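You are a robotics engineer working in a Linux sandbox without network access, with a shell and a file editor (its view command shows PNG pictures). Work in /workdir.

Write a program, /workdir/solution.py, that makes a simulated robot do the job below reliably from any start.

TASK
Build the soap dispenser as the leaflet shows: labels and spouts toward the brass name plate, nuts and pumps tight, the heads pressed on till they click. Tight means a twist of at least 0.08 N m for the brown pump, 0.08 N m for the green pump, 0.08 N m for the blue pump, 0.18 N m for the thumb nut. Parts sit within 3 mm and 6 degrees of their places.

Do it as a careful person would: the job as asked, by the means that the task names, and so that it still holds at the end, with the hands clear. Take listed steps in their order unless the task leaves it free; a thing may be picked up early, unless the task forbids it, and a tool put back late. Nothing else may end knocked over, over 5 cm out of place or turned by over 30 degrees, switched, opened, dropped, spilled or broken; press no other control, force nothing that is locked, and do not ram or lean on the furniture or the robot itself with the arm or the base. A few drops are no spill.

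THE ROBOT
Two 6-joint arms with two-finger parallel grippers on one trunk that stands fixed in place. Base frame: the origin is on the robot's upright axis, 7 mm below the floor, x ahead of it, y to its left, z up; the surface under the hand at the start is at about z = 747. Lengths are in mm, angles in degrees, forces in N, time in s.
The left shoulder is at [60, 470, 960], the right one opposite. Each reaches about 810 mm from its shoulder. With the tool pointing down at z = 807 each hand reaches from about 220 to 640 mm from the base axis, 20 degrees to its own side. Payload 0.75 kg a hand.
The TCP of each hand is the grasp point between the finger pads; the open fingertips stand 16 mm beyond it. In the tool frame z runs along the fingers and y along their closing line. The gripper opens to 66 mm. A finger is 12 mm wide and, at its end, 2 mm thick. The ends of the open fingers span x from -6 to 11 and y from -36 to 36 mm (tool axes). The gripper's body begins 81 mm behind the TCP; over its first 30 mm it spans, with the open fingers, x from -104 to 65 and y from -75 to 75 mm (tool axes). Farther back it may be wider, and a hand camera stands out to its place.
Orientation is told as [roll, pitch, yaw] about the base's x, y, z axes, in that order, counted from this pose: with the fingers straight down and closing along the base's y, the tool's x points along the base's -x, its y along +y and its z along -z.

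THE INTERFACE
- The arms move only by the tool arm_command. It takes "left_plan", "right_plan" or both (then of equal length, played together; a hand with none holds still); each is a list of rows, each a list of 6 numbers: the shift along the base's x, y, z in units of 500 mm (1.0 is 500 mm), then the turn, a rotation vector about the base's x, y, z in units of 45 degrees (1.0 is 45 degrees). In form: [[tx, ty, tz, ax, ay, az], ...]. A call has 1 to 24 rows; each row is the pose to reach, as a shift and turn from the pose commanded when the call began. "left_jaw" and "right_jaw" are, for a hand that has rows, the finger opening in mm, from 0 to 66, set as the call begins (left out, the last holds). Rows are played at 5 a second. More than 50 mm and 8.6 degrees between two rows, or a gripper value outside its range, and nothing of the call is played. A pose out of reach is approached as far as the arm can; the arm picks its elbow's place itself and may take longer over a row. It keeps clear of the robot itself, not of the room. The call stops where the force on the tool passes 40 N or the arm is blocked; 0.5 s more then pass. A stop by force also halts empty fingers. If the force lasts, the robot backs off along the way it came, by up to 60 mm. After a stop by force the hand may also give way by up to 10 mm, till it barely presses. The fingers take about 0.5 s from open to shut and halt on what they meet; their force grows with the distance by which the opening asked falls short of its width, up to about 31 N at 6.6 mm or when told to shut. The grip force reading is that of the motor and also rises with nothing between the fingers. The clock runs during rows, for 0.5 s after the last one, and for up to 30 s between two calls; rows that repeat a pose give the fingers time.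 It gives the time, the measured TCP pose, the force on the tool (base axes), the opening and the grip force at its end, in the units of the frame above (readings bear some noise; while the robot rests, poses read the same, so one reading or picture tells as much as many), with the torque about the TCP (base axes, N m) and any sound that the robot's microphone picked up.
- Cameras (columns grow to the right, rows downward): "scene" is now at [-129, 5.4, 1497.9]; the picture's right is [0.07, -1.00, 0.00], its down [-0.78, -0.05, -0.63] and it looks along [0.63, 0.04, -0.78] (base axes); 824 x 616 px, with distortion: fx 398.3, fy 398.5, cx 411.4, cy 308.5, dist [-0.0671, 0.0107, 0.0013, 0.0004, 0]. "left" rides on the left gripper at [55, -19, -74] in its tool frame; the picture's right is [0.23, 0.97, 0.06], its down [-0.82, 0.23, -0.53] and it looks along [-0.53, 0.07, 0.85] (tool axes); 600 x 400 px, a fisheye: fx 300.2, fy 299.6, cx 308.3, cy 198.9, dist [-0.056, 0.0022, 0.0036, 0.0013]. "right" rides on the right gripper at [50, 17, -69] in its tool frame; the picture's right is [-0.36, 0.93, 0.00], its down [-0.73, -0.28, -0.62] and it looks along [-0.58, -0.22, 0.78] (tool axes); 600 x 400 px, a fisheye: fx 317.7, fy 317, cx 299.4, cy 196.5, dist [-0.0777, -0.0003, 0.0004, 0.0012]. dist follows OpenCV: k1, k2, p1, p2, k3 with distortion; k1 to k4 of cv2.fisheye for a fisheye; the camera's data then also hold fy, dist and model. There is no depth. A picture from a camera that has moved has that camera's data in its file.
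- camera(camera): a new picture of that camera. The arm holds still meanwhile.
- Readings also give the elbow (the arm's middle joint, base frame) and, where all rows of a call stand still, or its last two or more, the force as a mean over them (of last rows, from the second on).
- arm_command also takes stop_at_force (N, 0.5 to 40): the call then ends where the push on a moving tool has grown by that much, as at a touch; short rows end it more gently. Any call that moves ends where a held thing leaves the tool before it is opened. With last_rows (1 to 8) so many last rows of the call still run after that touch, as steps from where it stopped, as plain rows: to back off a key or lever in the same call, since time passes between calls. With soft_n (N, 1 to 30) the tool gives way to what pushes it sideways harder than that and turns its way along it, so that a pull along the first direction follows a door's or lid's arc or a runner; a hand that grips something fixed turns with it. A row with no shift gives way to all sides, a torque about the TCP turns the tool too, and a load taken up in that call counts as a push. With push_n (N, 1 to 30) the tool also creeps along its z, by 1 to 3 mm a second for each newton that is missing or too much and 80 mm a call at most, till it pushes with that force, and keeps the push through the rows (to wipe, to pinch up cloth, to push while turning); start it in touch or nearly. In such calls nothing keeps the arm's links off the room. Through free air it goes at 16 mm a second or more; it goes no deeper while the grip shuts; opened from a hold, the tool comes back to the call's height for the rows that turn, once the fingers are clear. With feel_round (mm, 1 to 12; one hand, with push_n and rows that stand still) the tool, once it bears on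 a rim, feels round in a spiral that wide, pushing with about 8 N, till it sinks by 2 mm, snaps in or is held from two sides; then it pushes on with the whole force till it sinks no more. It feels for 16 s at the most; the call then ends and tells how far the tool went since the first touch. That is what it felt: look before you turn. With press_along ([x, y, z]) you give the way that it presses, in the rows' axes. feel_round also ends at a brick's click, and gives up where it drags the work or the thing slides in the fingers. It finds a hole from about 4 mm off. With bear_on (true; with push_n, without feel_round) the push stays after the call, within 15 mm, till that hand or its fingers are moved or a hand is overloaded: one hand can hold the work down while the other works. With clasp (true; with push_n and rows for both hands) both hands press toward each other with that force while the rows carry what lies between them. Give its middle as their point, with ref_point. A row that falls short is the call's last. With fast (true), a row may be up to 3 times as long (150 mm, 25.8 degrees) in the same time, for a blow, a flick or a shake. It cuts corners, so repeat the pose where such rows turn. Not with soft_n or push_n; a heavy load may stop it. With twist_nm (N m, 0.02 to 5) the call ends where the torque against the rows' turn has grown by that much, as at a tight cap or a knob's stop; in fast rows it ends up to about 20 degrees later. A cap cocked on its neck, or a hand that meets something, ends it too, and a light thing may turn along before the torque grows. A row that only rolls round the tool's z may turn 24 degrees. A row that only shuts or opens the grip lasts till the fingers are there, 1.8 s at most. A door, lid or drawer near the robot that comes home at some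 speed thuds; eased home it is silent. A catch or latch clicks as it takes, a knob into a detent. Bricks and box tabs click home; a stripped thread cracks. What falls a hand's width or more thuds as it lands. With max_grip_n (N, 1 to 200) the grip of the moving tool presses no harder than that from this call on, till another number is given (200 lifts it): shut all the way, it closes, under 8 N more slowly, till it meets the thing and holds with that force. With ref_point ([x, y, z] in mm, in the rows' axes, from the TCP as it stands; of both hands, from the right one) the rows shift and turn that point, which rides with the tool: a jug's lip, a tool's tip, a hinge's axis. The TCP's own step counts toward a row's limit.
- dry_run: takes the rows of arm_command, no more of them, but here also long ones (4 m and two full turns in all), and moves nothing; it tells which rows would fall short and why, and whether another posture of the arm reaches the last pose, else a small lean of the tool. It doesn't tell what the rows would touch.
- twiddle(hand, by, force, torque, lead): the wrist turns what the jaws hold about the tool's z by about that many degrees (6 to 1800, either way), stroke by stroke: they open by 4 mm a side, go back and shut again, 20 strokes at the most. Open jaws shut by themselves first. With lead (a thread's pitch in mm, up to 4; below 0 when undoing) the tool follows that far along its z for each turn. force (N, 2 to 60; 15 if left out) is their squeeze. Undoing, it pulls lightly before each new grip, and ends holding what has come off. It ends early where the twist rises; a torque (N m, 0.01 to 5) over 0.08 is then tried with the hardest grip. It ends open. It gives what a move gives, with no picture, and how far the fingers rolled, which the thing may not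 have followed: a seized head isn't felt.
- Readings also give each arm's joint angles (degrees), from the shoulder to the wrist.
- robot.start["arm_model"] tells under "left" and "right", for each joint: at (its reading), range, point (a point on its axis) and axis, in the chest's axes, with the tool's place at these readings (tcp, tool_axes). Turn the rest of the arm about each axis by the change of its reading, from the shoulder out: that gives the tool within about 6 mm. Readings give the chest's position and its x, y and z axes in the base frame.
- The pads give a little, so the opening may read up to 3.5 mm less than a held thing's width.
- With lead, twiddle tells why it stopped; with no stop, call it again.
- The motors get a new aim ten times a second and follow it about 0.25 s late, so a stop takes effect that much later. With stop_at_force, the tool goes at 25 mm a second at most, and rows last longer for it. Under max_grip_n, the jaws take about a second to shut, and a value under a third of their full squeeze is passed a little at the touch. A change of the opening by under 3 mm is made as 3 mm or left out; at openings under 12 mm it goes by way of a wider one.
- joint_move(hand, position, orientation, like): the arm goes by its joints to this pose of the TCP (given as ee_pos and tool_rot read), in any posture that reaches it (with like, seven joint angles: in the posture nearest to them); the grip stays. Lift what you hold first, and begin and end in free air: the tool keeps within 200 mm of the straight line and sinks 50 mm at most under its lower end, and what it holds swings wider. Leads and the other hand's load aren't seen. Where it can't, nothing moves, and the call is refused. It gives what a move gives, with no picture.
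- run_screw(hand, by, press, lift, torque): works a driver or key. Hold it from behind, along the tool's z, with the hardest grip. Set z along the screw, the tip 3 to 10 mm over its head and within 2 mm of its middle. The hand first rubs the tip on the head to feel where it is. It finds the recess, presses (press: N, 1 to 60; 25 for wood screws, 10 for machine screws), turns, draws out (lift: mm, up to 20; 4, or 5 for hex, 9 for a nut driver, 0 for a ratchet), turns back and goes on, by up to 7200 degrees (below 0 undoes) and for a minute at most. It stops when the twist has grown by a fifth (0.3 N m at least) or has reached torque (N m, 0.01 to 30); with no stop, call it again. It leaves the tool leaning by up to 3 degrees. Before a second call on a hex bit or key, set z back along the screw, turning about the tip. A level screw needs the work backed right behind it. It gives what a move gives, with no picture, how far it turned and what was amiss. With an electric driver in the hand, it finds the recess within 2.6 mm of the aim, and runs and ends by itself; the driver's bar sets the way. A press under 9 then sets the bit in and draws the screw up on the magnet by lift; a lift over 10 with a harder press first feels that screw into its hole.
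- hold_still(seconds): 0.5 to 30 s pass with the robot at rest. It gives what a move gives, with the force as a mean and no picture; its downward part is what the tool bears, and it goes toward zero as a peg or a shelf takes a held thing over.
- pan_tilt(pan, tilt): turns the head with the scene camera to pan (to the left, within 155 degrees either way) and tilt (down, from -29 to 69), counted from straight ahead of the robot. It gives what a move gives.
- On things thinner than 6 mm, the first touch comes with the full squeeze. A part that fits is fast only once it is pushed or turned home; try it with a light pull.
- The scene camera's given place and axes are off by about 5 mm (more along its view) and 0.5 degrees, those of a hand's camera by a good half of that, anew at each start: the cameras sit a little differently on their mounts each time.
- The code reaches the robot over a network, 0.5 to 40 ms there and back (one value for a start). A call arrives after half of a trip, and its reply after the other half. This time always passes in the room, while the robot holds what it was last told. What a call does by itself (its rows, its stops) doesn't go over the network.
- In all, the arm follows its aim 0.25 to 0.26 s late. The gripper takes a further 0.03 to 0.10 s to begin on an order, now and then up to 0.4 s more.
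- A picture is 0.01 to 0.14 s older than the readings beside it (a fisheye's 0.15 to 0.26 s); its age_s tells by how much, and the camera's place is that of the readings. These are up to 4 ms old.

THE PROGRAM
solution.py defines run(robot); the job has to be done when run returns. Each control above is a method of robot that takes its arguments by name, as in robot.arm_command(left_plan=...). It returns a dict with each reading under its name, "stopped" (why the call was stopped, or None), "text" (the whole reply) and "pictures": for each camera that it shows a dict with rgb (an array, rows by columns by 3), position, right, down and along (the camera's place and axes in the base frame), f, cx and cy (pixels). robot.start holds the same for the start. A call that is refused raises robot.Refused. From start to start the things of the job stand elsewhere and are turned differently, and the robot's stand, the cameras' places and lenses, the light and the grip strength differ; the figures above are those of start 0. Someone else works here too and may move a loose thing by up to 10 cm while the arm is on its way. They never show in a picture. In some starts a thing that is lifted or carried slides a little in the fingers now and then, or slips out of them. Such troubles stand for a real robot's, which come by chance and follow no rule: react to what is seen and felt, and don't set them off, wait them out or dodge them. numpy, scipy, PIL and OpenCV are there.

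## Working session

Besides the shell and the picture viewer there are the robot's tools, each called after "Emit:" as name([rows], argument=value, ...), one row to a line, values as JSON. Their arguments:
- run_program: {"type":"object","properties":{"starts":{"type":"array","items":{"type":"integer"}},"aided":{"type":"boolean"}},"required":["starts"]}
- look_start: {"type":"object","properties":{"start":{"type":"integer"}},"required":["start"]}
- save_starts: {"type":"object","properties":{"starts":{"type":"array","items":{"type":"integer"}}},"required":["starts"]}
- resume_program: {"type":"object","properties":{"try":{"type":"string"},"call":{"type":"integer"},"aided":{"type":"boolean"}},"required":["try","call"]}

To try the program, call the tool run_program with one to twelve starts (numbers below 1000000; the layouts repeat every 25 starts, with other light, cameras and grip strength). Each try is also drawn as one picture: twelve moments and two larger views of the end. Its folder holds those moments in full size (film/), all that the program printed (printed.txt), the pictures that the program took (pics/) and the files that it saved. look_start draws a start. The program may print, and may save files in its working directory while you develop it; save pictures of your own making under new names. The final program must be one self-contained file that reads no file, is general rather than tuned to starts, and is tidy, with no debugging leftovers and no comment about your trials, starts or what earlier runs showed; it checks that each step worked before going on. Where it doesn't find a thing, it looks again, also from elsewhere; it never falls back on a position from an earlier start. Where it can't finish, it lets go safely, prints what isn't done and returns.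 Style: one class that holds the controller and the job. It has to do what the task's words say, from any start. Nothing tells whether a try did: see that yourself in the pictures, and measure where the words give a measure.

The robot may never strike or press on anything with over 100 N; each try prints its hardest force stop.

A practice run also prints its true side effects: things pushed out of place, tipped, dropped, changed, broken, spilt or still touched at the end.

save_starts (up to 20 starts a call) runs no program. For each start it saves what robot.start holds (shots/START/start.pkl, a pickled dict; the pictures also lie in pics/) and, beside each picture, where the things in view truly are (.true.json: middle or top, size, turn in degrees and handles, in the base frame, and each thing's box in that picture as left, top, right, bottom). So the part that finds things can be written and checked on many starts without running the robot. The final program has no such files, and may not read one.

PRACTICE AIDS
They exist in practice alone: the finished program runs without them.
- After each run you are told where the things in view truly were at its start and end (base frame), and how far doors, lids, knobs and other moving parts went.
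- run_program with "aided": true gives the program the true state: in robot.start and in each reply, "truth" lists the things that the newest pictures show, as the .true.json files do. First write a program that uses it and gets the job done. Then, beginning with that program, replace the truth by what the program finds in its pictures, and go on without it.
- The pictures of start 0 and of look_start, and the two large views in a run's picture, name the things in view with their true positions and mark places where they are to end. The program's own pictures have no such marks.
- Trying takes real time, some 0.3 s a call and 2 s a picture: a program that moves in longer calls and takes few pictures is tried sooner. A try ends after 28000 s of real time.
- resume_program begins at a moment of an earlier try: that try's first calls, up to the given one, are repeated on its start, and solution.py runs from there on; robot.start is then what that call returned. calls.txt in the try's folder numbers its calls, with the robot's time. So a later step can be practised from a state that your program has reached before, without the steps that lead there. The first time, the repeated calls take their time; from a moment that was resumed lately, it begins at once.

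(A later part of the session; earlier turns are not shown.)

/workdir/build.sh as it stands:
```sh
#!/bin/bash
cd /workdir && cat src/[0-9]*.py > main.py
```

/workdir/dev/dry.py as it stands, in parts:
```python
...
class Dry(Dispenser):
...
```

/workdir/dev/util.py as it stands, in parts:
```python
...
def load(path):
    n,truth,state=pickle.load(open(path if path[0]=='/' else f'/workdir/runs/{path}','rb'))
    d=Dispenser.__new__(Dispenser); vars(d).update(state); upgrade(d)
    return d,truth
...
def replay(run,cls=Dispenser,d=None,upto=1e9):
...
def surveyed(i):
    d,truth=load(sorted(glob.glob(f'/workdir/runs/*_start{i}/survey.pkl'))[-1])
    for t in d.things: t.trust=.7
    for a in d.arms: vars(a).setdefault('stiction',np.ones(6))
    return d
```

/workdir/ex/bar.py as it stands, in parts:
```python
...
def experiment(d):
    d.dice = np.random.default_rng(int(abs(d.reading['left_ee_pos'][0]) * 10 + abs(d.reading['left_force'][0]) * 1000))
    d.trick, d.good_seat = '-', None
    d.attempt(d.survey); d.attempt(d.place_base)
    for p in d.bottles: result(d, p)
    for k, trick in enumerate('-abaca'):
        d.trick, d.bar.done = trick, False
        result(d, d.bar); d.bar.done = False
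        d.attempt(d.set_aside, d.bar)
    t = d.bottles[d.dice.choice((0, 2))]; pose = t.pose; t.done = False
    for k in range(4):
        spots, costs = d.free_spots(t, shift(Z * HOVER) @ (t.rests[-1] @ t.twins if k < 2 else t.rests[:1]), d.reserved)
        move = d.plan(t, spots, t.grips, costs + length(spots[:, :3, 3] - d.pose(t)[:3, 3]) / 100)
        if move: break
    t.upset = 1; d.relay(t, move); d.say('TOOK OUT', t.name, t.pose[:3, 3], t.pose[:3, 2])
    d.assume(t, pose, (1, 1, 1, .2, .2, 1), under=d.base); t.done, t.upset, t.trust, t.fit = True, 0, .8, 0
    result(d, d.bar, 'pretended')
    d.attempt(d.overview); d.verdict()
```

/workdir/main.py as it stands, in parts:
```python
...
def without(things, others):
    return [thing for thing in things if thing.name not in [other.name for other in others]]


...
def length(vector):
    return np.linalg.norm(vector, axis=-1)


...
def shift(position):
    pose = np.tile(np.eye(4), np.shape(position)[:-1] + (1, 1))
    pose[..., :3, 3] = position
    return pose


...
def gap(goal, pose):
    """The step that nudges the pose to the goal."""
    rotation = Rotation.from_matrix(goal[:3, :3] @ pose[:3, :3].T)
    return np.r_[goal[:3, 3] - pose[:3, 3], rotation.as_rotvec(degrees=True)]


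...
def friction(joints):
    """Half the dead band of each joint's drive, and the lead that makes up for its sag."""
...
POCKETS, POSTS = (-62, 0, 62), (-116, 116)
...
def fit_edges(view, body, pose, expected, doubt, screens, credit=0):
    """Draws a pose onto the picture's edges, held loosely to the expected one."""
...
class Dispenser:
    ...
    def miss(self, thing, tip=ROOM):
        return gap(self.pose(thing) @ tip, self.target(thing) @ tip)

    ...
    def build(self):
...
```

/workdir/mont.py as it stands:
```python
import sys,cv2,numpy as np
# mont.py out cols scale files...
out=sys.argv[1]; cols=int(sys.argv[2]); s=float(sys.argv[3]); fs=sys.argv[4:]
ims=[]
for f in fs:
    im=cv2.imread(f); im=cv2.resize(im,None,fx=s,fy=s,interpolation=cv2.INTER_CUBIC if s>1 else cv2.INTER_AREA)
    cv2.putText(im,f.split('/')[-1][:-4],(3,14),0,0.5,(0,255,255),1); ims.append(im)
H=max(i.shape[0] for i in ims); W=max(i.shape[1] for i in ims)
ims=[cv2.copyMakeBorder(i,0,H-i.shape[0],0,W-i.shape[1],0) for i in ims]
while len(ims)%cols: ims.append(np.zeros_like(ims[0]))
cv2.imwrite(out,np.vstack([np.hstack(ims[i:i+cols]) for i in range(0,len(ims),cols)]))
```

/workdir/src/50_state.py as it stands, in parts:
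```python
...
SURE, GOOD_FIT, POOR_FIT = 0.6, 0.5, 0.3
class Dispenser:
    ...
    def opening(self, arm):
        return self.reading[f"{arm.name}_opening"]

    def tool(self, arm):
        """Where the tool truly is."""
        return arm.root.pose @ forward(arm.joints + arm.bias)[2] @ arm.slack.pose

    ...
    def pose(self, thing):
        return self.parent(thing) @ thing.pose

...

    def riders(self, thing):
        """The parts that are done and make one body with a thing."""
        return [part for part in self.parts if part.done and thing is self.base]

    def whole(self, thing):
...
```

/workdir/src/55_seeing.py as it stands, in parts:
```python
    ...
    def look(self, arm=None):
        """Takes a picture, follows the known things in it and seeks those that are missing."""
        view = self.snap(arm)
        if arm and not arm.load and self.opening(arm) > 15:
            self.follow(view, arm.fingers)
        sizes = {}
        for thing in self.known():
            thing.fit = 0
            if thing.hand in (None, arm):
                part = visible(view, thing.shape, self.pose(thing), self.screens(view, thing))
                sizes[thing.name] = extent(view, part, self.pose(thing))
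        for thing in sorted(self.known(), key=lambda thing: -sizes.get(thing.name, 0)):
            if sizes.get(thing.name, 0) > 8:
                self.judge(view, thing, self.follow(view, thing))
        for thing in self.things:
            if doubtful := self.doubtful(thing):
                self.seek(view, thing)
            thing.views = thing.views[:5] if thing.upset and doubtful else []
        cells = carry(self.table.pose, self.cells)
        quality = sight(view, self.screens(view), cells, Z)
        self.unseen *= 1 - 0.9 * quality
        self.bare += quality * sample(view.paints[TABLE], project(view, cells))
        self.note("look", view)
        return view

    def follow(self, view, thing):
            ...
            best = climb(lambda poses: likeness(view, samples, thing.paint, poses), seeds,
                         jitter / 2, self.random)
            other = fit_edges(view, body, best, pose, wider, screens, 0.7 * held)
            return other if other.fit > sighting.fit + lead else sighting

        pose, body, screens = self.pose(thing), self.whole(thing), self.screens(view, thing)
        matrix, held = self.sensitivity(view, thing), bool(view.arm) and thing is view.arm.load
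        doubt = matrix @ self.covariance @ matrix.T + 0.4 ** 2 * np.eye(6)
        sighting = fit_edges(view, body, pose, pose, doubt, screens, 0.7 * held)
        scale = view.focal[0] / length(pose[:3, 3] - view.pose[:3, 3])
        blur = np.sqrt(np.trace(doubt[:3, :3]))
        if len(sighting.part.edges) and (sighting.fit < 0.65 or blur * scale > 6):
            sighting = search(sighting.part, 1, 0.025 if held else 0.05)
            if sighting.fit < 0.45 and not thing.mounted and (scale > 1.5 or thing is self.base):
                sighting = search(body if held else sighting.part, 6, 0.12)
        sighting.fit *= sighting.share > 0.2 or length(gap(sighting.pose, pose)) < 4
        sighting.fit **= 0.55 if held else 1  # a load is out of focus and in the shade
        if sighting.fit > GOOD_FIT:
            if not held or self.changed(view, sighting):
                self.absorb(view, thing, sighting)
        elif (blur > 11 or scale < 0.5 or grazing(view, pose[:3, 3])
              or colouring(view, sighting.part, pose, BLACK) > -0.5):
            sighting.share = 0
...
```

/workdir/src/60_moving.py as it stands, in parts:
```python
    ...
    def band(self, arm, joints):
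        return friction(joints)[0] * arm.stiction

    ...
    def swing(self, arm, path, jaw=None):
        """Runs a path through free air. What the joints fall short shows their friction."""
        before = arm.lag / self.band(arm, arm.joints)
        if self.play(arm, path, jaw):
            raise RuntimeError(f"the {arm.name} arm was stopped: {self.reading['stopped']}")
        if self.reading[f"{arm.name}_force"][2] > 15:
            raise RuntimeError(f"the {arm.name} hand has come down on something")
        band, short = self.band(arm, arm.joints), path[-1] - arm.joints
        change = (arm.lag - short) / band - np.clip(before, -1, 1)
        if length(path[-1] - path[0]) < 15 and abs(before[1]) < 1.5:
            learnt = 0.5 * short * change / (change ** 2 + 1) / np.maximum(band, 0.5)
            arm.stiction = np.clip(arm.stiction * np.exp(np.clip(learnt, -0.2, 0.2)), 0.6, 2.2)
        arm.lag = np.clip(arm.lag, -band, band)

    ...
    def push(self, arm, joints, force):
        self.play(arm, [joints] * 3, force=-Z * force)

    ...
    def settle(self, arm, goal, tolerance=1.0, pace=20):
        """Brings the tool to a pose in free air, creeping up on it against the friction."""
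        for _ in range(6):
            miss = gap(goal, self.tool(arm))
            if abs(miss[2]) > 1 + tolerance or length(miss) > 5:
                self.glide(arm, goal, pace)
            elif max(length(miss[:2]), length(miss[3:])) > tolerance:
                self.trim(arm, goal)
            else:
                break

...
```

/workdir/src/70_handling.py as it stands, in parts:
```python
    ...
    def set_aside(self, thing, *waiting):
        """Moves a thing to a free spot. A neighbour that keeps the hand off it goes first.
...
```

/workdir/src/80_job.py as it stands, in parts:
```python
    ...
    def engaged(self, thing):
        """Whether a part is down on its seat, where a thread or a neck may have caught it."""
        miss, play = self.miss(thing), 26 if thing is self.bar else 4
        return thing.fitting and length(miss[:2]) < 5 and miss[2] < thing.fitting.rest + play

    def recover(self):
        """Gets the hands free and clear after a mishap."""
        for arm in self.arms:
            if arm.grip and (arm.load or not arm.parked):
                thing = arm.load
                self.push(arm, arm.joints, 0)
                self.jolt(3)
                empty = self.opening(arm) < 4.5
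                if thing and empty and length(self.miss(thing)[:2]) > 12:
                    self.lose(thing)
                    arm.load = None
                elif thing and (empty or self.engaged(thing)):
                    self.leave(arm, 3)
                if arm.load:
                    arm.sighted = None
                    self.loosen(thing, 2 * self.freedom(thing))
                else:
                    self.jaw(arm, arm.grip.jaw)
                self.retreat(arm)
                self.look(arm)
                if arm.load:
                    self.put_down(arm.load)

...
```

```bash
cd /workdir && export OMP_NUM_THREADS=1 OPENBLAS_NUM_THREADS=1; ./e <<'E'
sub('src/50_state.py','''    def riders(self, thing):
        """The parts that are done and make one body with a thing."""
        return [part for part in self.parts if part.done and thing is self.base]
''','''    def swaying(self):
        """The bottles while the held bar touches their necks, for they lean along with it."""
        return self.bottles if self.bar.hand and length(self.miss(self.bar)[:3]) < 27 else []

    def riders(self, thing):
        """The parts that are done and make one body with a thing."""
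        done = [part for part in self.parts if part.done]
        return without(done, self.swaying()) if thing is self.base else []
''')
sub('src/55_seeing.py','''            if thing.hand in (None, arm):
''','''            if thing.hand in (None, arm) and without([thing], self.swaying()):
''')
E
./build.sh; python dev/t84.py bar 9; cat > dev/t85.py <<'E'
"""dry: every kind of part is set aside from its seat and mounted again"""
from dry import *
import io, contextlib
class P(Dry):
    def install(s,t):
        Dry.install(s,t)
        if t.name in ('blue bottle','lock bar','second nut','blue pump','blue head') and t.name not in s.res:
            s.res.append(t.name); t.done=t.fast=False; s.set_aside(t); Dry.install(s,t)
for i in map(int,sys.argv[1:]):
    d=surveyed(i); d.__class__=P; d.out=[]; d.res=[]; d.looks=d.rows=d.moves=0; d.robot=Record(Refused=KeyError)
    for t in [d.base]+d.bottles: t.votes[0]+=1000
    d.build()
E
python dev/t85.py 9 10 | sort | uniq -c; sed -i "s/enumerate('-abaca')/enumerate('-ab-ca')/; s/LIMITS\[:\] = .*/LIMITS[:] = [18, 2600]/" ex/bar.py; ./mk.sh ex/bar.py
```

```text
9 bar:+ |       2 The dispenser is built.
```

Emit:
run_program(starts=[184,194,196,197,101,129,202,203], aided=true)

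```text
start 184: the program ran to its end; ended at 1222 s after 867 calls; force stops 0; side effects: none; picture: runs/058_start184/film.png
truly, at the start (base frame, mm): dispenser base middle [459.0, 173.0, 806.0], turned 160.0 degrees; brown bottle middle [530.0, 461.0, 806.0], turned 79.0 degrees; green bottle middle [373.0, 319.0, 806.0], turned 58.0 degrees; blue bottle middle [469.0, 302.0, 806.0], turned 97.0 degrees; lock bar middle [277.0, 366.0, 762.0], turned 80.0 degrees; brown pump middle [344.0, 89.0, 761.0], turned -59.0 degrees; brown pump head middle [263.0, -306.0, 755.0], turned -68.0 degrees; green pump middle [447.0, -381.0, 761.0], turned -81.0 degrees; green pump head middle [309.0, -15.0, 755.0], turned 52.0 degrees; blue pump middle [549.0, 22.0, 761.0], turned -146.0 degrees; blue pump head middle [297.0, -98.0, 755.0], turned -127.0 degrees; thumb nut middle [404.0, -70.0, 753.0], turned 137.0 degrees; thumb nut middle [230.0, 161.0, 753.0], turned 24.0 degrees; bar rest middle [281.0, 368.0, 752.0], turned -104.0 degrees; pump stand middle [544.0, -248.0, 800.0], turned -34.0 degrees; leaflet middle [763.0, 160.0, 878.0], turned -96.0 degrees
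truly, at the end (base frame, mm): dispenser base middle [424.0, 224.0, 806.0], turned -179.0 degrees; brown bottle middle [486.0, 225.0, 818.0], turned -179.0 degrees; green bottle middle [423.0, 223.0, 818.0], turned -179.0 degrees; blue bottle middle [362.0, 223.0, 818.0], turned -179.0 degrees; lock bar middle [423.0, 225.0, 855.0], turned 1.0 degrees; brown pump middle [344.0, 89.0, 761.0], turned -59.0 degrees; brown pump head middle [263.0, -306.0, 755.0], turned -68.0 degrees; green pump middle [447.0, -381.0, 761.0], turned -81.0 degrees; green pump head middle [309.0, -15.0, 755.0], turned 52.0 degrees; blue pump middle [549.0, 22.0, 761.0], turned -146.0 degrees; blue pump head middle [297.0, -98.0, 755.0], turned -127.0 degrees; thumb nut middle [404.0, -70.0, 753.0], turned 137.0 degrees; thumb nut middle [230.0, 161.0, 753.0], turned 24.0 degrees; bar rest middle [285.0, 377.0, 752.0], turned -104.0 degrees

start 194: the program ran to its end; ended at 1852 s after 1283 calls; force stops 0; side effects: none; picture: runs/058_start194/film.png
truly, at the start (base frame, mm): dispenser base middle [448.0, -1.0, 795.0], turned -13.0 degrees; brown bottle middle [331.0, 215.0, 795.0], turned 179.0 degrees; green bottle middle [395.0, 99.0, 795.0], turned 96.0 degrees; blue bottle middle [624.0, 392.0, 795.0], turned -64.0 degrees; lock bar middle [446.0, 333.0, 751.0], turned 90.0 degrees; brown pump middle [597.0, -376.0, 750.0], turned 16.0 degrees; brown pump head middle [287.0, -383.0, 744.0], turned 41.0 degrees; green pump middle [495.0, -301.0, 750.0], turned -179.0 degrees; green pump head middle [613.0, 67.0, 744.0], turned -69.0 degrees; blue pump middle [306.0, -214.0, 750.0], turned 76.0 degrees; blue pump head middle [462.0, 151.0, 744.0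], turned -93.0 degrees; thumb nut middle [398.0, -235.0, 742.0], turned 106.0 degrees; thumb nut middle [355.0, -131.0, 742.0], turned 47.0 degrees; pump stand middle [539.0, -256.0, 789.0], turned -81.0 degrees; bar rest middle [441.0, 332.0, 741.0], turned -92.0 degrees
truly, at the end (base frame, mm): dispenser base middle [358.0, -27.0, 795.0], turned -46.0 degrees; brown bottle middle [315.0, 17.0, 807.0], turned -46.0 degrees; green bottle middle [358.0, -28.0, 807.0], turned -46.0 degrees; blue bottle middle [402.0, -72.0, 807.0], turned -46.0 degrees; lock bar middle [357.0, -27.0, 844.0], turned -46.0 degrees; brown pump middle [650.0, -432.0, 750.0], turned 58.0 degrees; brown pump head middle [287.0, -383.0, 744.0], turned 41.0 degrees; green pump middle [367.0, -474.0, 749.0], turned -94.0 degrees; green pump head middle [613.0, 67.0, 744.0], turned -69.0 degrees; blue pump middle [306.0, -214.0, 750.0], turned 76.0 degrees; blue pump head middle [462.0, 151.0, 744.0], turned -93.0 degrees; thumb nut middle [506.0, -450.0, 742.0], turned 9.0 degrees; thumb nut middle [355.0, -131.0, 742.0], turned 47.0 degrees; bar rest middle [441.0, 332.0, 741.0], turned -92.0 degrees

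start 196: the program ran to its end; ended at 1430 s after 921 calls; force stops 0; side effects: none; picture: runs/058_start196/film.png
truly, at the start (base frame, mm): dispenser base middle [482.0, 9.0, 806.0], turned -89.0 degrees; brown bottle middle [527.0, 200.0, 806.0], turned 123.0 degrees; green bottle middle [552.0, 434.0, 806.0], turned -133.0 degrees; blue bottle middle [284.0, 245.0, 806.0], turned 137.0 degrees; lock bar middle [415.0, 311.0, 762.0], turned -98.0 degrees; brown pump middle [668.0, -30.0, 761.0], turned 73.0 degrees; brown pump head middle [505.0, -253.0, 755.0], turned -93.0 degrees; green pump middle [411.0, -202.0, 761.0], turned 155.0 degrees; green pump head middle [407.0, -335.0, 755.0], turned -140.0 degrees; blue pump middle [344.0, -255.0, 761.0], turned -33.0 degrees; blue pump head middle [705.0, -386.0, 755.0], turned 138.0 degrees; thumb nut middle [533.0, -351.0, 753.0], turned 170.0 degrees; thumb nut middle [481.0, -364.0, 753.0], turned -119.0 degrees; pump stand middle [628.0, -230.0, 800.0], turned -57.0 degrees; bar rest middle [410.0, 314.0, 752.0], turned -102.0 degrees
truly, at the end (base frame, mm): dispenser base middle [330.0, -9.0, 806.0], turned -84.0 degrees; brown bottle middle [323.0, 54.0, 818.0], turned -83.0 degrees; green bottle middle [331.0, -9.0, 818.0], turned -84.0 degrees; blue bottle middle [337.0, -71.0, 818.0], turned -84.0 degrees; lock bar middle [330.0, -8.0, 856.0], turned 96.0 degrees; brown pump middle [668.0, -30.0, 761.0], turned 73.0 degrees; brown pump head middle [505.0, -253.0, 755.0], turned -93.0 degrees; green pump middle [411.0, -202.0, 761.0], turned 155.0 degrees; green pump head middle [407.0, -335.0, 755.0], turned -140.0 degrees; blue pump middle [344.0, -255.0,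 761.0], turned -33.0 degrees; blue pump head middle [705.0, -386.0, 755.0], turned 138.0 degrees; thumb nut middle [533.0, -351.0, 753.0], turned 170.0 degrees; thumb nut middle [481.0, -364.0, 753.0], turned -119.0 degrees; bar rest middle [410.0, 314.0, 752.0], turned -102.0 degrees

start 197: the program ran to its end; ended at 1525 s after 1120 calls; force stops 0; side effects: none; picture: runs/058_start197/film.png
truly, at the start (base frame, mm): dispenser base middle [533.0, 43.0, 802.0], turned -166.0 degrees; brown bottle middle [524.0, 378.0, 803.0], turned 29.0 degrees; green bottle middle [617.0, 163.0, 803.0], turned 170.0 degrees; blue bottle middle [555.0, 248.0, 803.0], turned -63.0 degrees; lock bar middle [320.0, 221.0, 759.0], turned -91.0 degrees; brown pump middle [703.0, -267.0, 758.0], turned -150.0 degrees; brown pump head middle [357.0, -75.0, 752.0], turned -163.0 degrees; green pump middle [570.0, -91.0, 758.0], turned -107.0 degrees; green pump head middle [657.0, 231.0, 752.0], turned -9.0 degrees; blue pump middle [372.0, -173.0, 758.0], turned -177.0 degrees; blue pump head middle [519.0, -363.0, 752.0], turned -37.0 degrees; thumb nut middle [529.0, -260.0, 750.0], turned 75.0 degrees; thumb nut middle [478.0, 232.0, 750.0], turned 116.0 degrees; pump stand middle [602.0, -161.0, 797.0], turned -36.0 degrees; bar rest middle [315.0, 221.0, 749.0], turned -83.0 degrees
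truly, at the end (base frame, mm): dispenser base middle [396.0, 62.0, 802.0], turned -139.0 degrees; brown bottle middle [442.0, 104.0, 815.0], turned -139.0 degrees; green bottle middle [396.0, 63.0, 815.0], turned -139.0 degrees; blue bottle middle [350.0, 21.0, 815.0], turned -139.0 degrees; lock bar middle [397.0, 63.0, 852.0], turned 41.0 degrees; brown pump middle [576.0, -374.0, 757.0], turned 179.0 degrees; brown pump head middle [464.0, -83.0, 752.0], turned -144.0 degrees; green pump middle [432.0, -142.0, 758.0], turned -157.0 degrees; green pump head middle [657.0, 231.0, 752.0], turned -9.0 degrees; blue pump middle [372.0, -173.0, 758.0], turned -177.0 degrees; blue pump head middle [519.0, -363.0, 752.0], turned -37.0 degrees; thumb nut middle [529.0, -260.0, 750.0], turned 75.0 degrees; thumb nut middle [478.0, 232.0, 750.0], turned 116.0 degrees; bar rest middle [315.0, 221.0, 749.0], turned -83.0 degrees

start 101: the program ran to its end; ended at 1502 s after 963 calls; force stops 0; side effects: none; picture: runs/058_start101/film.png
truly, at the start (base frame, mm): dispenser base middle [466.0, 64.0, 806.0], turned -70.0 degrees; brown bottle middle [481.0, 271.0, 806.0], turned 21.0 degrees; green bottle middle [567.0, 325.0, 806.0], turned -4.0 degrees; blue bottle middle [404.0, 238.0, 806.0], turned -84.0 degrees; lock bar middle [429.0, 439.0, 762.0], turned -128.0 degrees; brown pump middle [387.0, -229.0, 761.0], turned -54.0 degrees; brown pump head middle [568.0, -76.0, 755.0], turned -70.0 degrees; green pump middle [674.0, -150.0, 760.0], turned -59.0 degrees; green pump head middle [568.0, 152.0, 755.0], turned -30.0 degrees; blue pump middle [487.0, -336.0, 761.0], turned -50.0 degrees; blue pump head middle [671.0, 77.0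, 755.0], turned -10.0 degrees; thumb nut middle [601.0, 67.0, 753.0], turned -65.0 degrees; thumb nut middle [325.0, 10.0, 753.0], turned -88.0 degrees; pump stand middle [616.0, -226.0, 800.0], turned -88.0 degrees; bar rest middle [425.0, 436.0, 752.0], turned -114.0 degrees
truly, at the end (base frame, mm): dispenser base middle [353.0, 37.0, 806.0], turned -65.0 degrees; brown bottle middle [328.0, 93.0, 818.0], turned -65.0 degrees; green bottle middle [354.0, 37.0, 818.0], turned -65.0 degrees; blue bottle middle [380.0, -19.0, 818.0], turned -65.0 degrees; lock bar middle [353.0, 37.0, 855.0], turned 115.0 degrees; brown pump middle [387.0, -229.0, 761.0], turned -54.0 degrees; brown pump head middle [481.0, -429.0, 755.0], turned 33.0 degrees; green pump middle [525.0, -196.0, 760.0], turned 8.0 degrees; green pump head middle [568.0, 152.0, 755.0], turned -30.0 degrees; blue pump middle [487.0, -336.0, 761.0], turned -50.0 degrees; blue pump head middle [671.0, 77.0, 755.0], turned -10.0 degrees; thumb nut middle [601.0, 67.0, 753.0], turned -65.0 degrees; thumb nut middle [485.0, -198.0, 753.0], turned 113.0 degrees; bar rest middle [429.0, 436.0, 752.0], turned -115.0 degrees

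start 129: the program ran to its end; ended at 1394 s after 945 calls; force stops 0; side effects: none; picture: runs/058_start129/film.png
truly, at the start (base frame, mm): dispenser base middle [355.0, 68.0, 809.0], turned 6.0 degrees; brown bottle middle [396.0, 344.0, 809.0], turned 18.0 degrees; green bottle middle [338.0, 438.0, 809.0], turned -62.0 degrees; blue bottle middle [497.0, 348.0, 809.0], turned 143.0 degrees; lock bar middle [317.0, 257.0, 765.0], turned 113.0 degrees; brown pump middle [601.0, -203.0, 764.0], turned -94.0 degrees; brown pump head middle [372.0, -318.0, 758.0], turned 83.0 degrees; green pump middle [350.0, -43.0, 764.0], turned 161.0 degrees; green pump head middle [480.0, -380.0, 758.0], turned -99.0 degrees; blue pump middle [466.0, -285.0, 764.0], turned -7.0 degrees; blue pump head middle [552.0, -56.0, 758.0], turned -166.0 degrees; thumb nut middle [346.0, -174.0, 756.0], turned 49.0 degrees; thumb nut middle [228.0, 199.0, 756.0], turned 70.0 degrees; pump stand middle [550.0, -161.0, 803.0], turned -32.0 degrees; bar rest middle [321.0, 256.0, 755.0], turned -83.0 degrees; leaflet middle [728.0, 102.0, 881.0], turned -78.0 degrees
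truly, at the end (base frame, mm): dispenser base middle [348.0, 80.0, 809.0], turned 12.0 degrees; brown bottle middle [287.0, 67.0, 821.0], turned 12.0 degrees; green bottle middle [349.0, 80.0, 821.0], turned 12.0 degrees; blue bottle middle [409.0, 93.0, 821.0], turned 13.0 degrees; lock bar middle [347.0, 80.0, 858.0], turned -168.0 degrees; brown pump middle [428.0, -155.0, 764.0], turned 48.0 degrees; brown pump head middle [372.0, -318.0, 758.0], turned 83.0 degrees; green pump middle [350.0, -43.0, 764.0], turned 161.0 degrees; green pump head middle [480.0, -380.0, 758.0], turned -99.0 degrees; blue pump middle [466.0, -285.0, 764.0], turned -7.0 degrees; blue pump head middle [327.0, -123.0, 758.0], turned 61.0 degrees; thumb nut middle [346.0, -174.0, 756.0], turned 49.0 degrees; thumb nut middle [228.0, 199.0, 756.0], turned 70.0 degrees; bar rest middle [321.0, 256.0, 755.0], turned -83.0 degrees

start 202: the program ran to its end; ended at 1030 s after 716 calls; force stops 1, the hardest at 56 N; side effects: ds bottle blue is still touched; ds plate is still touched; picture: runs/058_start202/film.png
truly, at the start (base frame, mm): dispenser base middle [396.0, 54.0, 802.0], turned 172.0 degrees; brown bottle middle [643.0, 50.0, 802.0], turned -112.0 degrees; green bottle middle [574.0, 253.0, 802.0], turned -53.0 degrees; blue bottle middle [630.0, 445.0, 802.0], turned 14.0 degrees; lock bar middle [276.0, 311.0, 758.0], turned -104.0 degrees; brown pump middle [620.0, -64.0, 757.0], turned -165.0 degrees; brown pump head middle [361.0, -94.0, 751.0], turned -59.0 degrees; green pump middle [369.0, -188.0, 757.0], turned -122.0 degrees; green pump head middle [449.0, -111.0, 751.0], turned -173.0 degrees; blue pump middle [701.0, -313.0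, 757.0], turned 113.0 degrees; blue pump head middle [514.0, -198.0, 751.0], turned 94.0 degrees; thumb nut middle [425.0, -367.0, 749.0], turned 139.0 degrees; thumb nut middle [504.0, -310.0, 749.0], turned -92.0 degrees; bar rest middle [275.0, 308.0, 748.0], turned -83.0 degrees; pump stand middle [638.0, -287.0, 796.0], turned -86.0 degrees
truly, at the end (base frame, mm): dispenser base middle [388.0, 102.0, 802.0], turned -164.0 degrees; brown bottle middle [447.0, 120.0, 814.0], turned -163.0 degrees; green bottle middle [389.0, 102.0, 814.0], turned -164.0 degrees; blue bottle middle [446.0, 287.0, 800.0], turned -82.0 degrees; lock bar middle [455.0, 375.0, 802.0], turned 85.0 degrees; brown pump middle [620.0, -64.0, 757.0], turned -165.0 degrees; brown pump head middle [361.0, -94.0, 751.0], turned -59.0 degrees; green pump middle [369.0, -188.0, 757.0], turned -122.0 degrees; green pump head middle [449.0, -111.0, 751.0], turned -173.0 degrees; blue pump middle [461.0, -328.0, 756.0], turned 28.0 degrees; blue pump head middle [514.0, -198.0, 751.0], turned 94.0 degrees; thumb nut middle [425.0, -367.0, 749.0], turned 139.0 degrees; thumb nut middle [504.0, -310.0, 749.0], turned -92.0 degrees; bar rest middle [275.0, 308.0, 748.0], turned -83.0 degrees; leaflet middle [786.0, 108.0, 873.0], turned -83.0 degrees

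start 203: the program ran to its end; ended at 1126 s after 743 calls; force stops 0; side effects: none; picture: runs/058_start203/film.png
truly, at the start (base frame, mm): dispenser base middle [519.0, 157.0, 792.0], turned -46.0 degrees; brown bottle middle [613.0, 536.0, 792.0], turned -20.0 degrees; green bottle middle [311.0, 187.0, 792.0], turned -31.0 degrees; blue bottle middle [364.0, 338.0, 792.0], turned -178.0 degrees; lock bar middle [281.0, 422.0, 748.0], turned 86.0 degrees; brown pump middle [415.0, -75.0, 747.0], turned -147.0 degrees; brown pump head middle [358.0, -180.0, 741.0], turned 175.0 degrees; green pump middle [351.0, 39.0, 747.0], turned -152.0 degrees; green pump head middle [289.0, -70.0, 741.0], turned 157.0 degrees; blue pump middle [602.0, -246.0, 747.0], turned 154.0 degrees; blue pump head middle [320.0, -287.0, 741.0], turned 40.0 degrees; thumb nut middle [518.0, -378.0, 739.0], turned -156.0 degrees; thumb nut middle [300.0, 102.0, 739.0], turned -160.0 degrees; pump stand middle [538.0, -111.0, 786.0], turned -117.0 degrees; bar rest middle [283.0, 416.0, 738.0], turned -87.0 degrees; leaflet middle [742.0, 252.0, 864.0], turned -85.0 degrees
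truly, at the end (base frame, mm): dispenser base middle [462.0, 237.0, 792.0], turned -80.0 degrees; brown bottle middle [451.0, 299.0, 804.0], turned -80.0 degrees; green bottle middle [463.0, 237.0, 804.0], turned -80.0 degrees; blue bottle middle [473.0, 177.0, 804.0], turned -80.0 degrees; lock bar middle [462.0, 238.0, 842.0], turned 100.0 degrees; brown pump middle [415.0, -75.0, 747.0], turned -147.0 degrees; brown pump head middle [358.0, -180.0, 741.0], turned 175.0 degrees; green pump middle [351.0, 39.0, 747.0], turned -152.0 degrees; green pump head middle [289.0, -70.0, 741.0], turned 157.0 degrees; blue pump middle [602.0, -246.0, 747.0], turned 154.0 degrees; blue pump head middle [320.0, -287.0, 741.0], turned 40.0 degrees; thumb nut middle [518.0, -378.0, 739.0], turned -156.0 degrees; thumb nut middle [300.0, 102.0, 739.0], turned -160.0 degrees; bar rest middle [283.0, 416.0, 738.0], turned -87.0 degrees
```

```bash
cd /workdir; cat > bs <<'E'
#!/bin/bash
# bs RUN: one line a start for ex/bar.py: trick letters, ^ = drawn back, [trouble], =result time
for d in runs/$1_*; do echo -n "${d#*start}: "; awk '/BEGIN lock/{k=1} !k{next} /TRICK/{printf "%s",$3} /pulled/{printf "^"} /^Trouble/{printf "[%s %s %s]",$(NF-2),$(NF-1),$NF} /TROUBLE/{printf "%s",$1} /TOOK/{printf "OUT"} /Error/{printf "ERR"} /RESULT lock/{printf "=%s%s ",$5,$6}' $d/dev.txt | cut -c1-520; echo; done | grep .
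E
chmod +x bs; ./bs 058
```

```text
101: [down on something][289][down on something][302][down on something][315][down on something][328][down on something][341][down on something][355][down on something][368][down on something][381][down on something][390]=FAIL171 a^=ok65 ^b^=ok64 ^=ok62 ^c[Trouble: pretended Trouble: pretended][674][the lock bar][688]=ok71 ^a^=ok63 ^OUT[Trouble: pretended Trouble: pretended][815][the blue bottle][856]=ok241 
129: =ok47 ^a^=ok54 ^[down on something][408][down on something][421][down on something][437][down on something][450]b=ok134 ^^^^=ok70 ^c[Trouble: pretended Trouble: pretended][644]=ok38 ^a^=ok62 ^OUT[Trouble: pretended Trouble: pretended][790]=ok264 
184: [in the fingers][183]^^[in the fingers][243]=ok150 ^[on a post][307]^a^=ok47 ^b^=ok57 ^=ok43 ^c[Trouble: pretended Trouble: pretended][599]=ok37 ^[down on something][633]a^=ok66 ^OUT[Trouble: pretended Trouble: pretended][732]=ok215 
194: ^^^^[reach its goal][395]=ok170 ^a^=ok60 ^b=ok49 ^^^^^=ok91 ^c[Trouble: pretended Trouble: pretended][743]=ok59 ^a^^^^^^^[down on something][887]^^=ok216 ^[on a post][987]^OUT[Trouble: pretended Trouble: pretended][1040]=ok372 
196: =ok52 ^a^=ok64 ^b^^[in the fingers][390]^^=ok132 ^=ok51 ^c[Trouble: pretended Trouble: pretended][578]=ok52 ^a^^=ok79 ^OUT[Trouble: pretended Trouble: pretended][732][where it was][770][where it was][784][where it was][798]=ok306 
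197: ^^^^^^[won't go in][459]^=ok191 ^a^=ok52 ^b^^=ok71 ^=ok50 ^^^^c[Trouble: pretended Trouble: pretended][838]=ok73 ^a^=ok50 ^OUT[Trouble: pretended Trouble: pretended][966]^^^^=ok204 
202: ^^=ok60 ^a^=ok37 ^b^^=ok60 ^=ok34 ^c[Trouble: pretended Trouble: pretended][604]=ok44 ^a=ok48 ^OUTERRERR
203: =ok43 ^a^=ok60 ^b=ok48 ^=ok37 ^c[Trouble: pretended Trouble: pretended][465]=ok51 ^a^=ok58 ^OUT[Trouble: pretended Trouble: pretended][603]=ok248 
```

```bash
cd /workdir && awk '/BEGIN lock/{k=1} k' runs/058_start101/dev.txt | awk '/RESULT/{exit} /move|TROUBLE/' | tr -s ' ' | cut -c1-100 | head -18; ls runs/058_start101/o | awk -F. '$1>278 && $1<318' | tr '\n' ' '; echo; grep -n "RESULT lock" runs/058_start202/dev.txt | tail -1; tac runs/058_start202/dev.txt | awk '/RESULT lock/{exit} 1' | tac | grep -v "seek\|odd\|checkpoint\|^ " | tr -s ' ' | cut -c1-130 | head -24
```

```text
[283] move lock bar left 1.4 [351.59 38.5 858.87] 40 0.5 [ 0. 0. 70.]
[289] TROUBLE swing < glide < settle < grasp < pick < fetch < mount < install < step
[296] move lock bar left 1.4 [351.67 38.57 858.64] 40 0.5 [ 0. 0. 70.]
[302] TROUBLE swing < glide < settle < grasp < pick < fetch < mount < install < step
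[309] move lock bar left 1.6 [352.23 38.45 858.6 ] 40 0.5 [ 0. 0. 70.]
[315] TROUBLE swing < glide < settle < grasp < pick < fetch < mount < install < step
[322] move lock bar left 2.2 [352.48 37.88 858.45] 40 9.4 [ 0. 0. 70.]
[328] TROUBLE swing < glide < settle < grasp < pick < fetch < mount < install < step
[335] move lock bar left 2.9 [353.17 37.33 858.42] 40 8.6 [ 0. 0. 70.]
[341] TROUBLE swing < glide < settle < grasp < pick < fetch < mount < install < step
[349] move lock bar left 1.3 [352.35 39.6 858.52] 40 0.1 [ 0. 0. 70.]
[355] TROUBLE swing < glide < settle < grasp < pick < fetch < mount < install < step
[362] move lock bar left 2.0 [352.04 38.04 858.49] 40 9.1 [ 0. 0. 70.]
[368] TROUBLE swing < glide < settle < grasp < pick < fetch < mount < install < step
[375] move lock bar left 2.0 [352.32 37.03 858.4 ] 40 9.2 [ 0. 0. 70.]
[381] TROUBLE swing < glide < settle < grasp < pick < fetch < mount < install < step
[385] move lock bar left 2.4 [352.05 38.35 858.45] 40 9.2 [ 0. 0. 70.]
[390] TROUBLE swing < glide < settle < grasp < pick < fetch < mount < install < step
0279.jpg 0283.jpg 0286.jpg 0288.jpg 0293.jpg 0296.jpg 0299.jpg 0301.jpg 0306.jpg 0309.jpg 0312.jpg 0314.jpg 
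551:[674] RESULT lock bar ok 48 [ 0.01 -1.11 -0.5   0.   -0.49]
[674] move lock bar left 2.8 [530. 345. 738.14] 40 0.5 [ 0. 0. 50.]
[677] left base:66 bar:92 rB:66 gB:58 bB:77 bP:71 gH:76 bH:78
[680] left base:68 bar:90 rB:47 gB:72 bB:79 gH:72 bH:86
[685] gripped lock bar 39.4 [ 0.47 0.39 -1.28 -0.21 0.13 -0.18]
[686] arm_command stopped: stopped in row 9 (left hand): the held thing left the tool; the commanded pose is now the measured one
[686] pulled [-0.1 -0.48 23.73 0.05 0.16 -0. ] [2.1, -1.6, 0.7]
[687] jump lock bar [548.06 -2.99 -0.75 -22.94 1.53 -0.46 -0.13]
[687] left base:87 bar:84 bP:61 gH:77 bH:77 1N:79
[689] slid lock bar 13.5
[689] jump lock bar [ 73.2 2.06 1.36 -16.01 0.86 -6.16 1.01]
[689] left base:84 bar:61 rB:55 bP:68 gH:77 bH:78 1N:84 2N:87
[692] left lf:26 base:73 bar:18 bB:62
[700] left lf:68 st:63 bar:?0 rP:67
[700] move blue bottle left 5.6 [425. 225. 767.2] 21 35.8 [ 0. 0. 135.]
[703] left lf:75 base:54 st:67 bar:?0 rB:47 gB:58 bB:46 rP:74
[705] left base:41 st:71 bar:?0 rB:35 gB:52 bB:35 rP:71 bH:78
[708] gripped blue bottle 20.6 [ 1.19 1.15 -0.75 -0.05 0.24 -0.23]
[712] left lf:69 base:18 st:66 bar:?0 rB:24 gB:7 bB:49 rP:73
[715] left lf:91 base:52 bar:?22 gB:59 bB:39
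[716] arm_command stopped: stopped in row 4 (left hand): the force on the tool passed its limit at 56 N (the readings are from aft
Traceback (most recent call last):
RuntimeError: the left arm was stopped: stopped in row 4 (left hand): the force on the tool passed its limit at 56 N (the readings
calls 716 real 1325 sim 1030.1 cpu 177
```

```bash
cd /workdir && python mont.py v/a.png 3 0.55 runs/058_start101/o/{0286,0288}.jpg $(ls runs/058_start129/o/*.jpg | awk -F'[/.]' '$4<408' | tail -1) runs/058_start202/o/{0687,0689,0692}.jpg; python - <<'E'
import pickle
for r,ns in (('101',(284,285,287,289,290,291)),('129',(404,406,408,409))):
    for n,nm,k,o in pickle.load(open(f'/workdir/runs/058_start{r}/log.pkl','rb')):
        if n in ns and nm!='camera': print(r,n,o['left_ee_pos'],o['left_force'],o['left_opening'])
E
```

```text
101 284 [532.6, 247.3, 899.9] [12.8, -5.5, -1.6] 53.9
101 285 [468.3, 492.7, 835.5] [9.5, 0.4, -3.2] 53.9
101 287 [467.6, 491.2, 784.4] [-0.1, 0.6, 3.3] 53.9
101 289 [472.8, 492.1, 775.3] [-10.7, -0.2, 25.9] 54.8
101 290 [473.0, 492.3, 776.1] [3.3, 1.0, 1.6] 54.1
101 291 [473.0, 492.3, 776.1] [3.1, 1.5, 2.0] 54.0
129 404 [480.9, 438.2, 764.7] [-14.5, 1.2, 11.5] 54.0
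129 406 [483.2, 438.6, 764.5] [-9.5, 2.2, 13.0] 54.0
129 408 [483.0, 438.7, 764.4] [-1.7, 1.7, 16.9] 54.0
129 409 [483.6, 438.1, 764.7] [-3.7, 1.1, 6.4] 54.5
```

View /workdir/v/a.png

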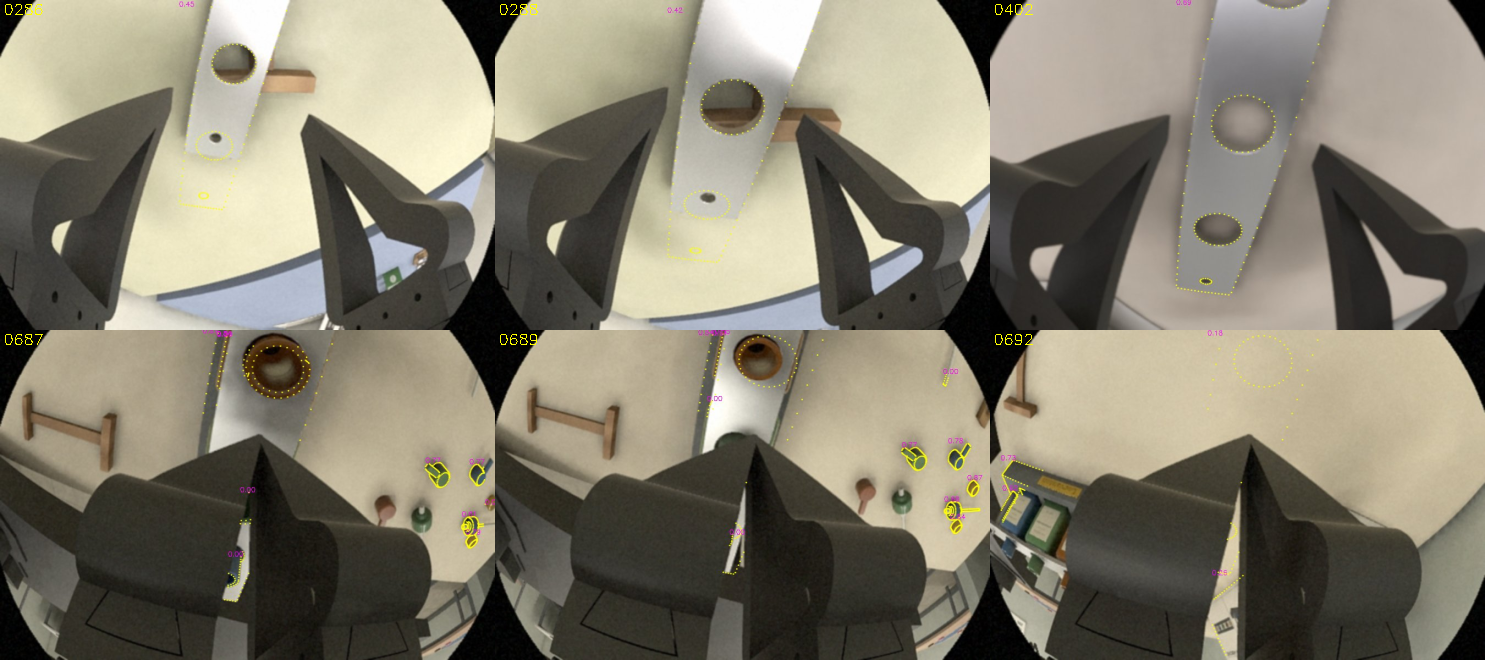

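```bash
cd /workdir && export OMP_NUM_THREADS=1 OPENBLAS_NUM_THREADS=1; ./e <<'E'
sub('src/55_seeing.py','''        sighting = fit_edges(view, body, pose, pose, doubt, screens, 0.7 * held)
''','''        sighting = fit_edges(view, body, pose, pose, doubt, screens, 0.7 * held)
        if thing is self.bar and not (thing.hand or thing.mounted):
            for start in pose @ shift(np.outer(POCKETS[::2], X)):  # its holes look alike
                rival = fit_edges(view, body, start, start, doubt, screens)
                if rival.worth > max(sighting.worth, GOOD_FIT) and rival.fit > sighting.fit + 0.08:
                    sighting = rival
''')
M='src/60_moving.py'
sub(M,'''        before = arm.lag / self.band(arm, arm.joints)
''','''        before = arm.lag / self.band(arm, arm.joints)
        if arm.load and self.empty(arm):
            raise RuntimeError(f"the {arm.load.name} has slipped out of the fingers")
''')
sub(M,'''        if self.reading[f"{arm.name}_force"][2] > 15:
''','''        if self.bearing(arm) > 15:
''')
sub(M,'''        """Brings the tool to a pose in free air, creeping up on it against the friction."""
        for _ in range(6):
            miss = gap(goal, self.tool(arm))
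''','''        """Creeps up on a tool pose against the friction. Touching down just short of it will do."""
        for _ in range(6):
            miss = gap(goal, self.tool(arm))
            if self.bearing(arm) > 10 and miss[2] > 0 and length(miss) < 5:
                return self.push(arm, arm.joints, 0)
''')
sub('src/50_state.py','''    def tool(self, arm):
''','''    def empty(self, arm):
        return self.opening(arm) < 4.5

    def bearing(self, arm):
        return self.reading[f"{arm.name}_force"][2]

    def tool(self, arm):
''')
J='src/80_job.py'
sub(J,'''                empty = self.opening(arm) < 4.5
                if thing and empty and length''','''                if thing and self.empty(arm) and length''')
sub(J,'''(empty or self.engaged(thing))''','''(self.empty(arm) or self.engaged(thing))''')
sub(M,'''Creeps up on a tool pose against the friction. Touching down just short of it will do.''','''Creeps up on a tool pose against the friction, or touches down just short of it.''')
E
./build.sh; cat > dev/t86.py <<'E'
from util import *
class R(Dispenser):
    def note(s,w,*a):
        if w=='look' and s.bar.found and length(s.bar.pose[:3,3]-getattr(s,'was',0))>15: s.was=s.bar.pose[:3,3].copy(); print(s.robot.n,s.was,round(s.bar.fit,2),end='; ')
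for r in sys.argv[1:]: print('\n',r,end=' '); replay(r,R,upto=60)
E
python dev/t86.py 058_start101 045_start113 058_start129 2>&1 | tail -4 | cut -c1-300; echo; for s in 197 194; do awk '/BEGIN lock/{k=1} k' runs/058_start$s/dev.txt | awk '/TROUBLE/{exit} /sunk/{s=$0; getline t; sub(/.*truly/,"T",t); print s,t} /move|jump base|jump lock/' | tr -s ' ' | cut -c1-125 | head -16; echo; done
```

```text
  File "/workdir/dev/util.py", line 97, in f
    if nm=='camera': o=dict(o,pictures={kk['camera']:picture(s.pics[s.j])}); s.j+=1
                                                             ~~~~~~^^^^^
IndexError: list index out of range

[330] move lock bar left 1.7 [392.88 63.64 856.27] 40 0.6 [ 0. 0. 70.]
[354] sunk [ 1.24 -9.09] [-1.08 0.43 17.15 0.33 -0.03 0.07] [-0.7, -0.3, 1.1] T [ 0.72 -1.72 16.51 0. -0.05]
[369] sunk [ 2.27 -0.45] [ 0.82 -1.49 11.2 -1.17 0.85 0.29] [0.8, -2.0, 6.1] T [-1.5 0.21 9.5 3. -0.11]
[378] sunk [ 2.07 -2.4 ] [ 0.7 -1.75 11.96 -0.45 -0.48 0.09] [4.2, -4.4, 8.7] T [-1.48 0.2 9.5 2. -0.13]
[391] sunk [ 3.23 -1.57] [ 0.17 -2.3 12.2 -0.58 -0.03 0.53] [-6.5, 8.4, 5.4] T [-0.79 0.94 9.5 3. 0.84]
[413] sunk [ 2.33 -1.12] [ 0.49 -1.26 13.27 -0.22 -0.12 0.5 ] [-1.2, -4.4, 9.6] T [-1.42 0.18 10.5 2. -0.18]
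[435] sunk [ 2.98 -0.94] [ 0.48 -1.79 13.55 -0.08 -0.08 0.59] [1.1, -0.3, 9.1] T [-0.64 -0.48 10.5 3. -0.21]
[457] sunk [1. 0.52] [-0.17 0.52 14.94 -0.06 0. 0.23] [-4.6, -2.9, 8.0] T [-1.2 -2.64 12.51 6. -0.23]
[459] jump lock bar [32.85 -0.2 -0.18 0.88 -2.86 -0.45 -0.92]

[322] move lock bar left 2.2 [361.8 -40.55 847.9 ] 40 8.9 [ 0. 0. 70.]
[348] sunk [ 1.3 -10.93] [ 0.97 0.82 15.36 0.3 -0.04 -0.02] [0.6, -1.6, 1.5] T [ 0.31 0.31 15.5 1. -0.18]
[355] jump lock bar [50.86 0.17 0.29 1.58 2.36 -2.9 0.16]
[359] sunk [ 0.7 -3. ] [ 0.22 -0.36 11.16 -0.21 -0.02 0.24] [4.3, -9.0, 8.4] T [ 1.06 -0.37 11.5 4. 0.85]
[368] sunk [ 0.65 -2.67] [-0.5 0.36 11.15 -0.34 -0.12 -0.05] [-1.1, 1.7, 8.2] T [-0.36 -0.44 11.5 3. -0.11]
[377] sunk [3.28 0.02] [ 2.38 -2.25 13.21 -0.59 -0.31 -0. ] [0.4, 1.3, 6.9] T [ 3.87 -0.25 14.51 4. -0.09]
[384] jump lock bar [58.6 0.55 -0.03 0.69 -1.38 -6.73 0.17]
[386] jump lock bar [53.58 0.29 -0.02 0.1 0.31 -3.85 -0.11]
[392] sunk [ 2.04 -0.8 ] [-1.86 0.83 13.27 0.11 0.2 -0.01] [12.2, -20.7, -1.5] T [-1.78 -0.54 13.49 4. -0.09]
```

```bash
cd /workdir && ls && cat dev/t86.py && export OMP_NUM_THREADS=1 && timeout 550 python dev/t86.py 058_start101 058_start129 2>&1 | tail -40
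```

```text
__pycache__
bs
build.sh
cams.py
crop.py
dev
drop.sh
dry.sh
ds
e
ex
final.py
keep
lg
lq
main.py
mk.sh
mont.py
pics
pt
rt
runs
shots
show.sh
sm
solution.py
src
start0
syn.sh
tab.py
v
from util import *
class R(Dispenser):
    def note(s,w,*a):
        if w=='look' and s.bar.found and length(s.bar.pose[:3,3]-getattr(s,'was',0))>15: s.was=s.bar.pose[:3,3].copy(); print(s.robot.n,s.was,round(s.bar.fit,2),end='; ')
for r in sys.argv[1:]: print('\n',r,end=' '); replay(r,R,upto=60)

 058_start101 7 [431.98 454.58 740.54] 0.86; 14 [426.19 443.97 753.34] 0; 
 058_start129 4 [323.86 247.59 755.71] 0.75; 
```

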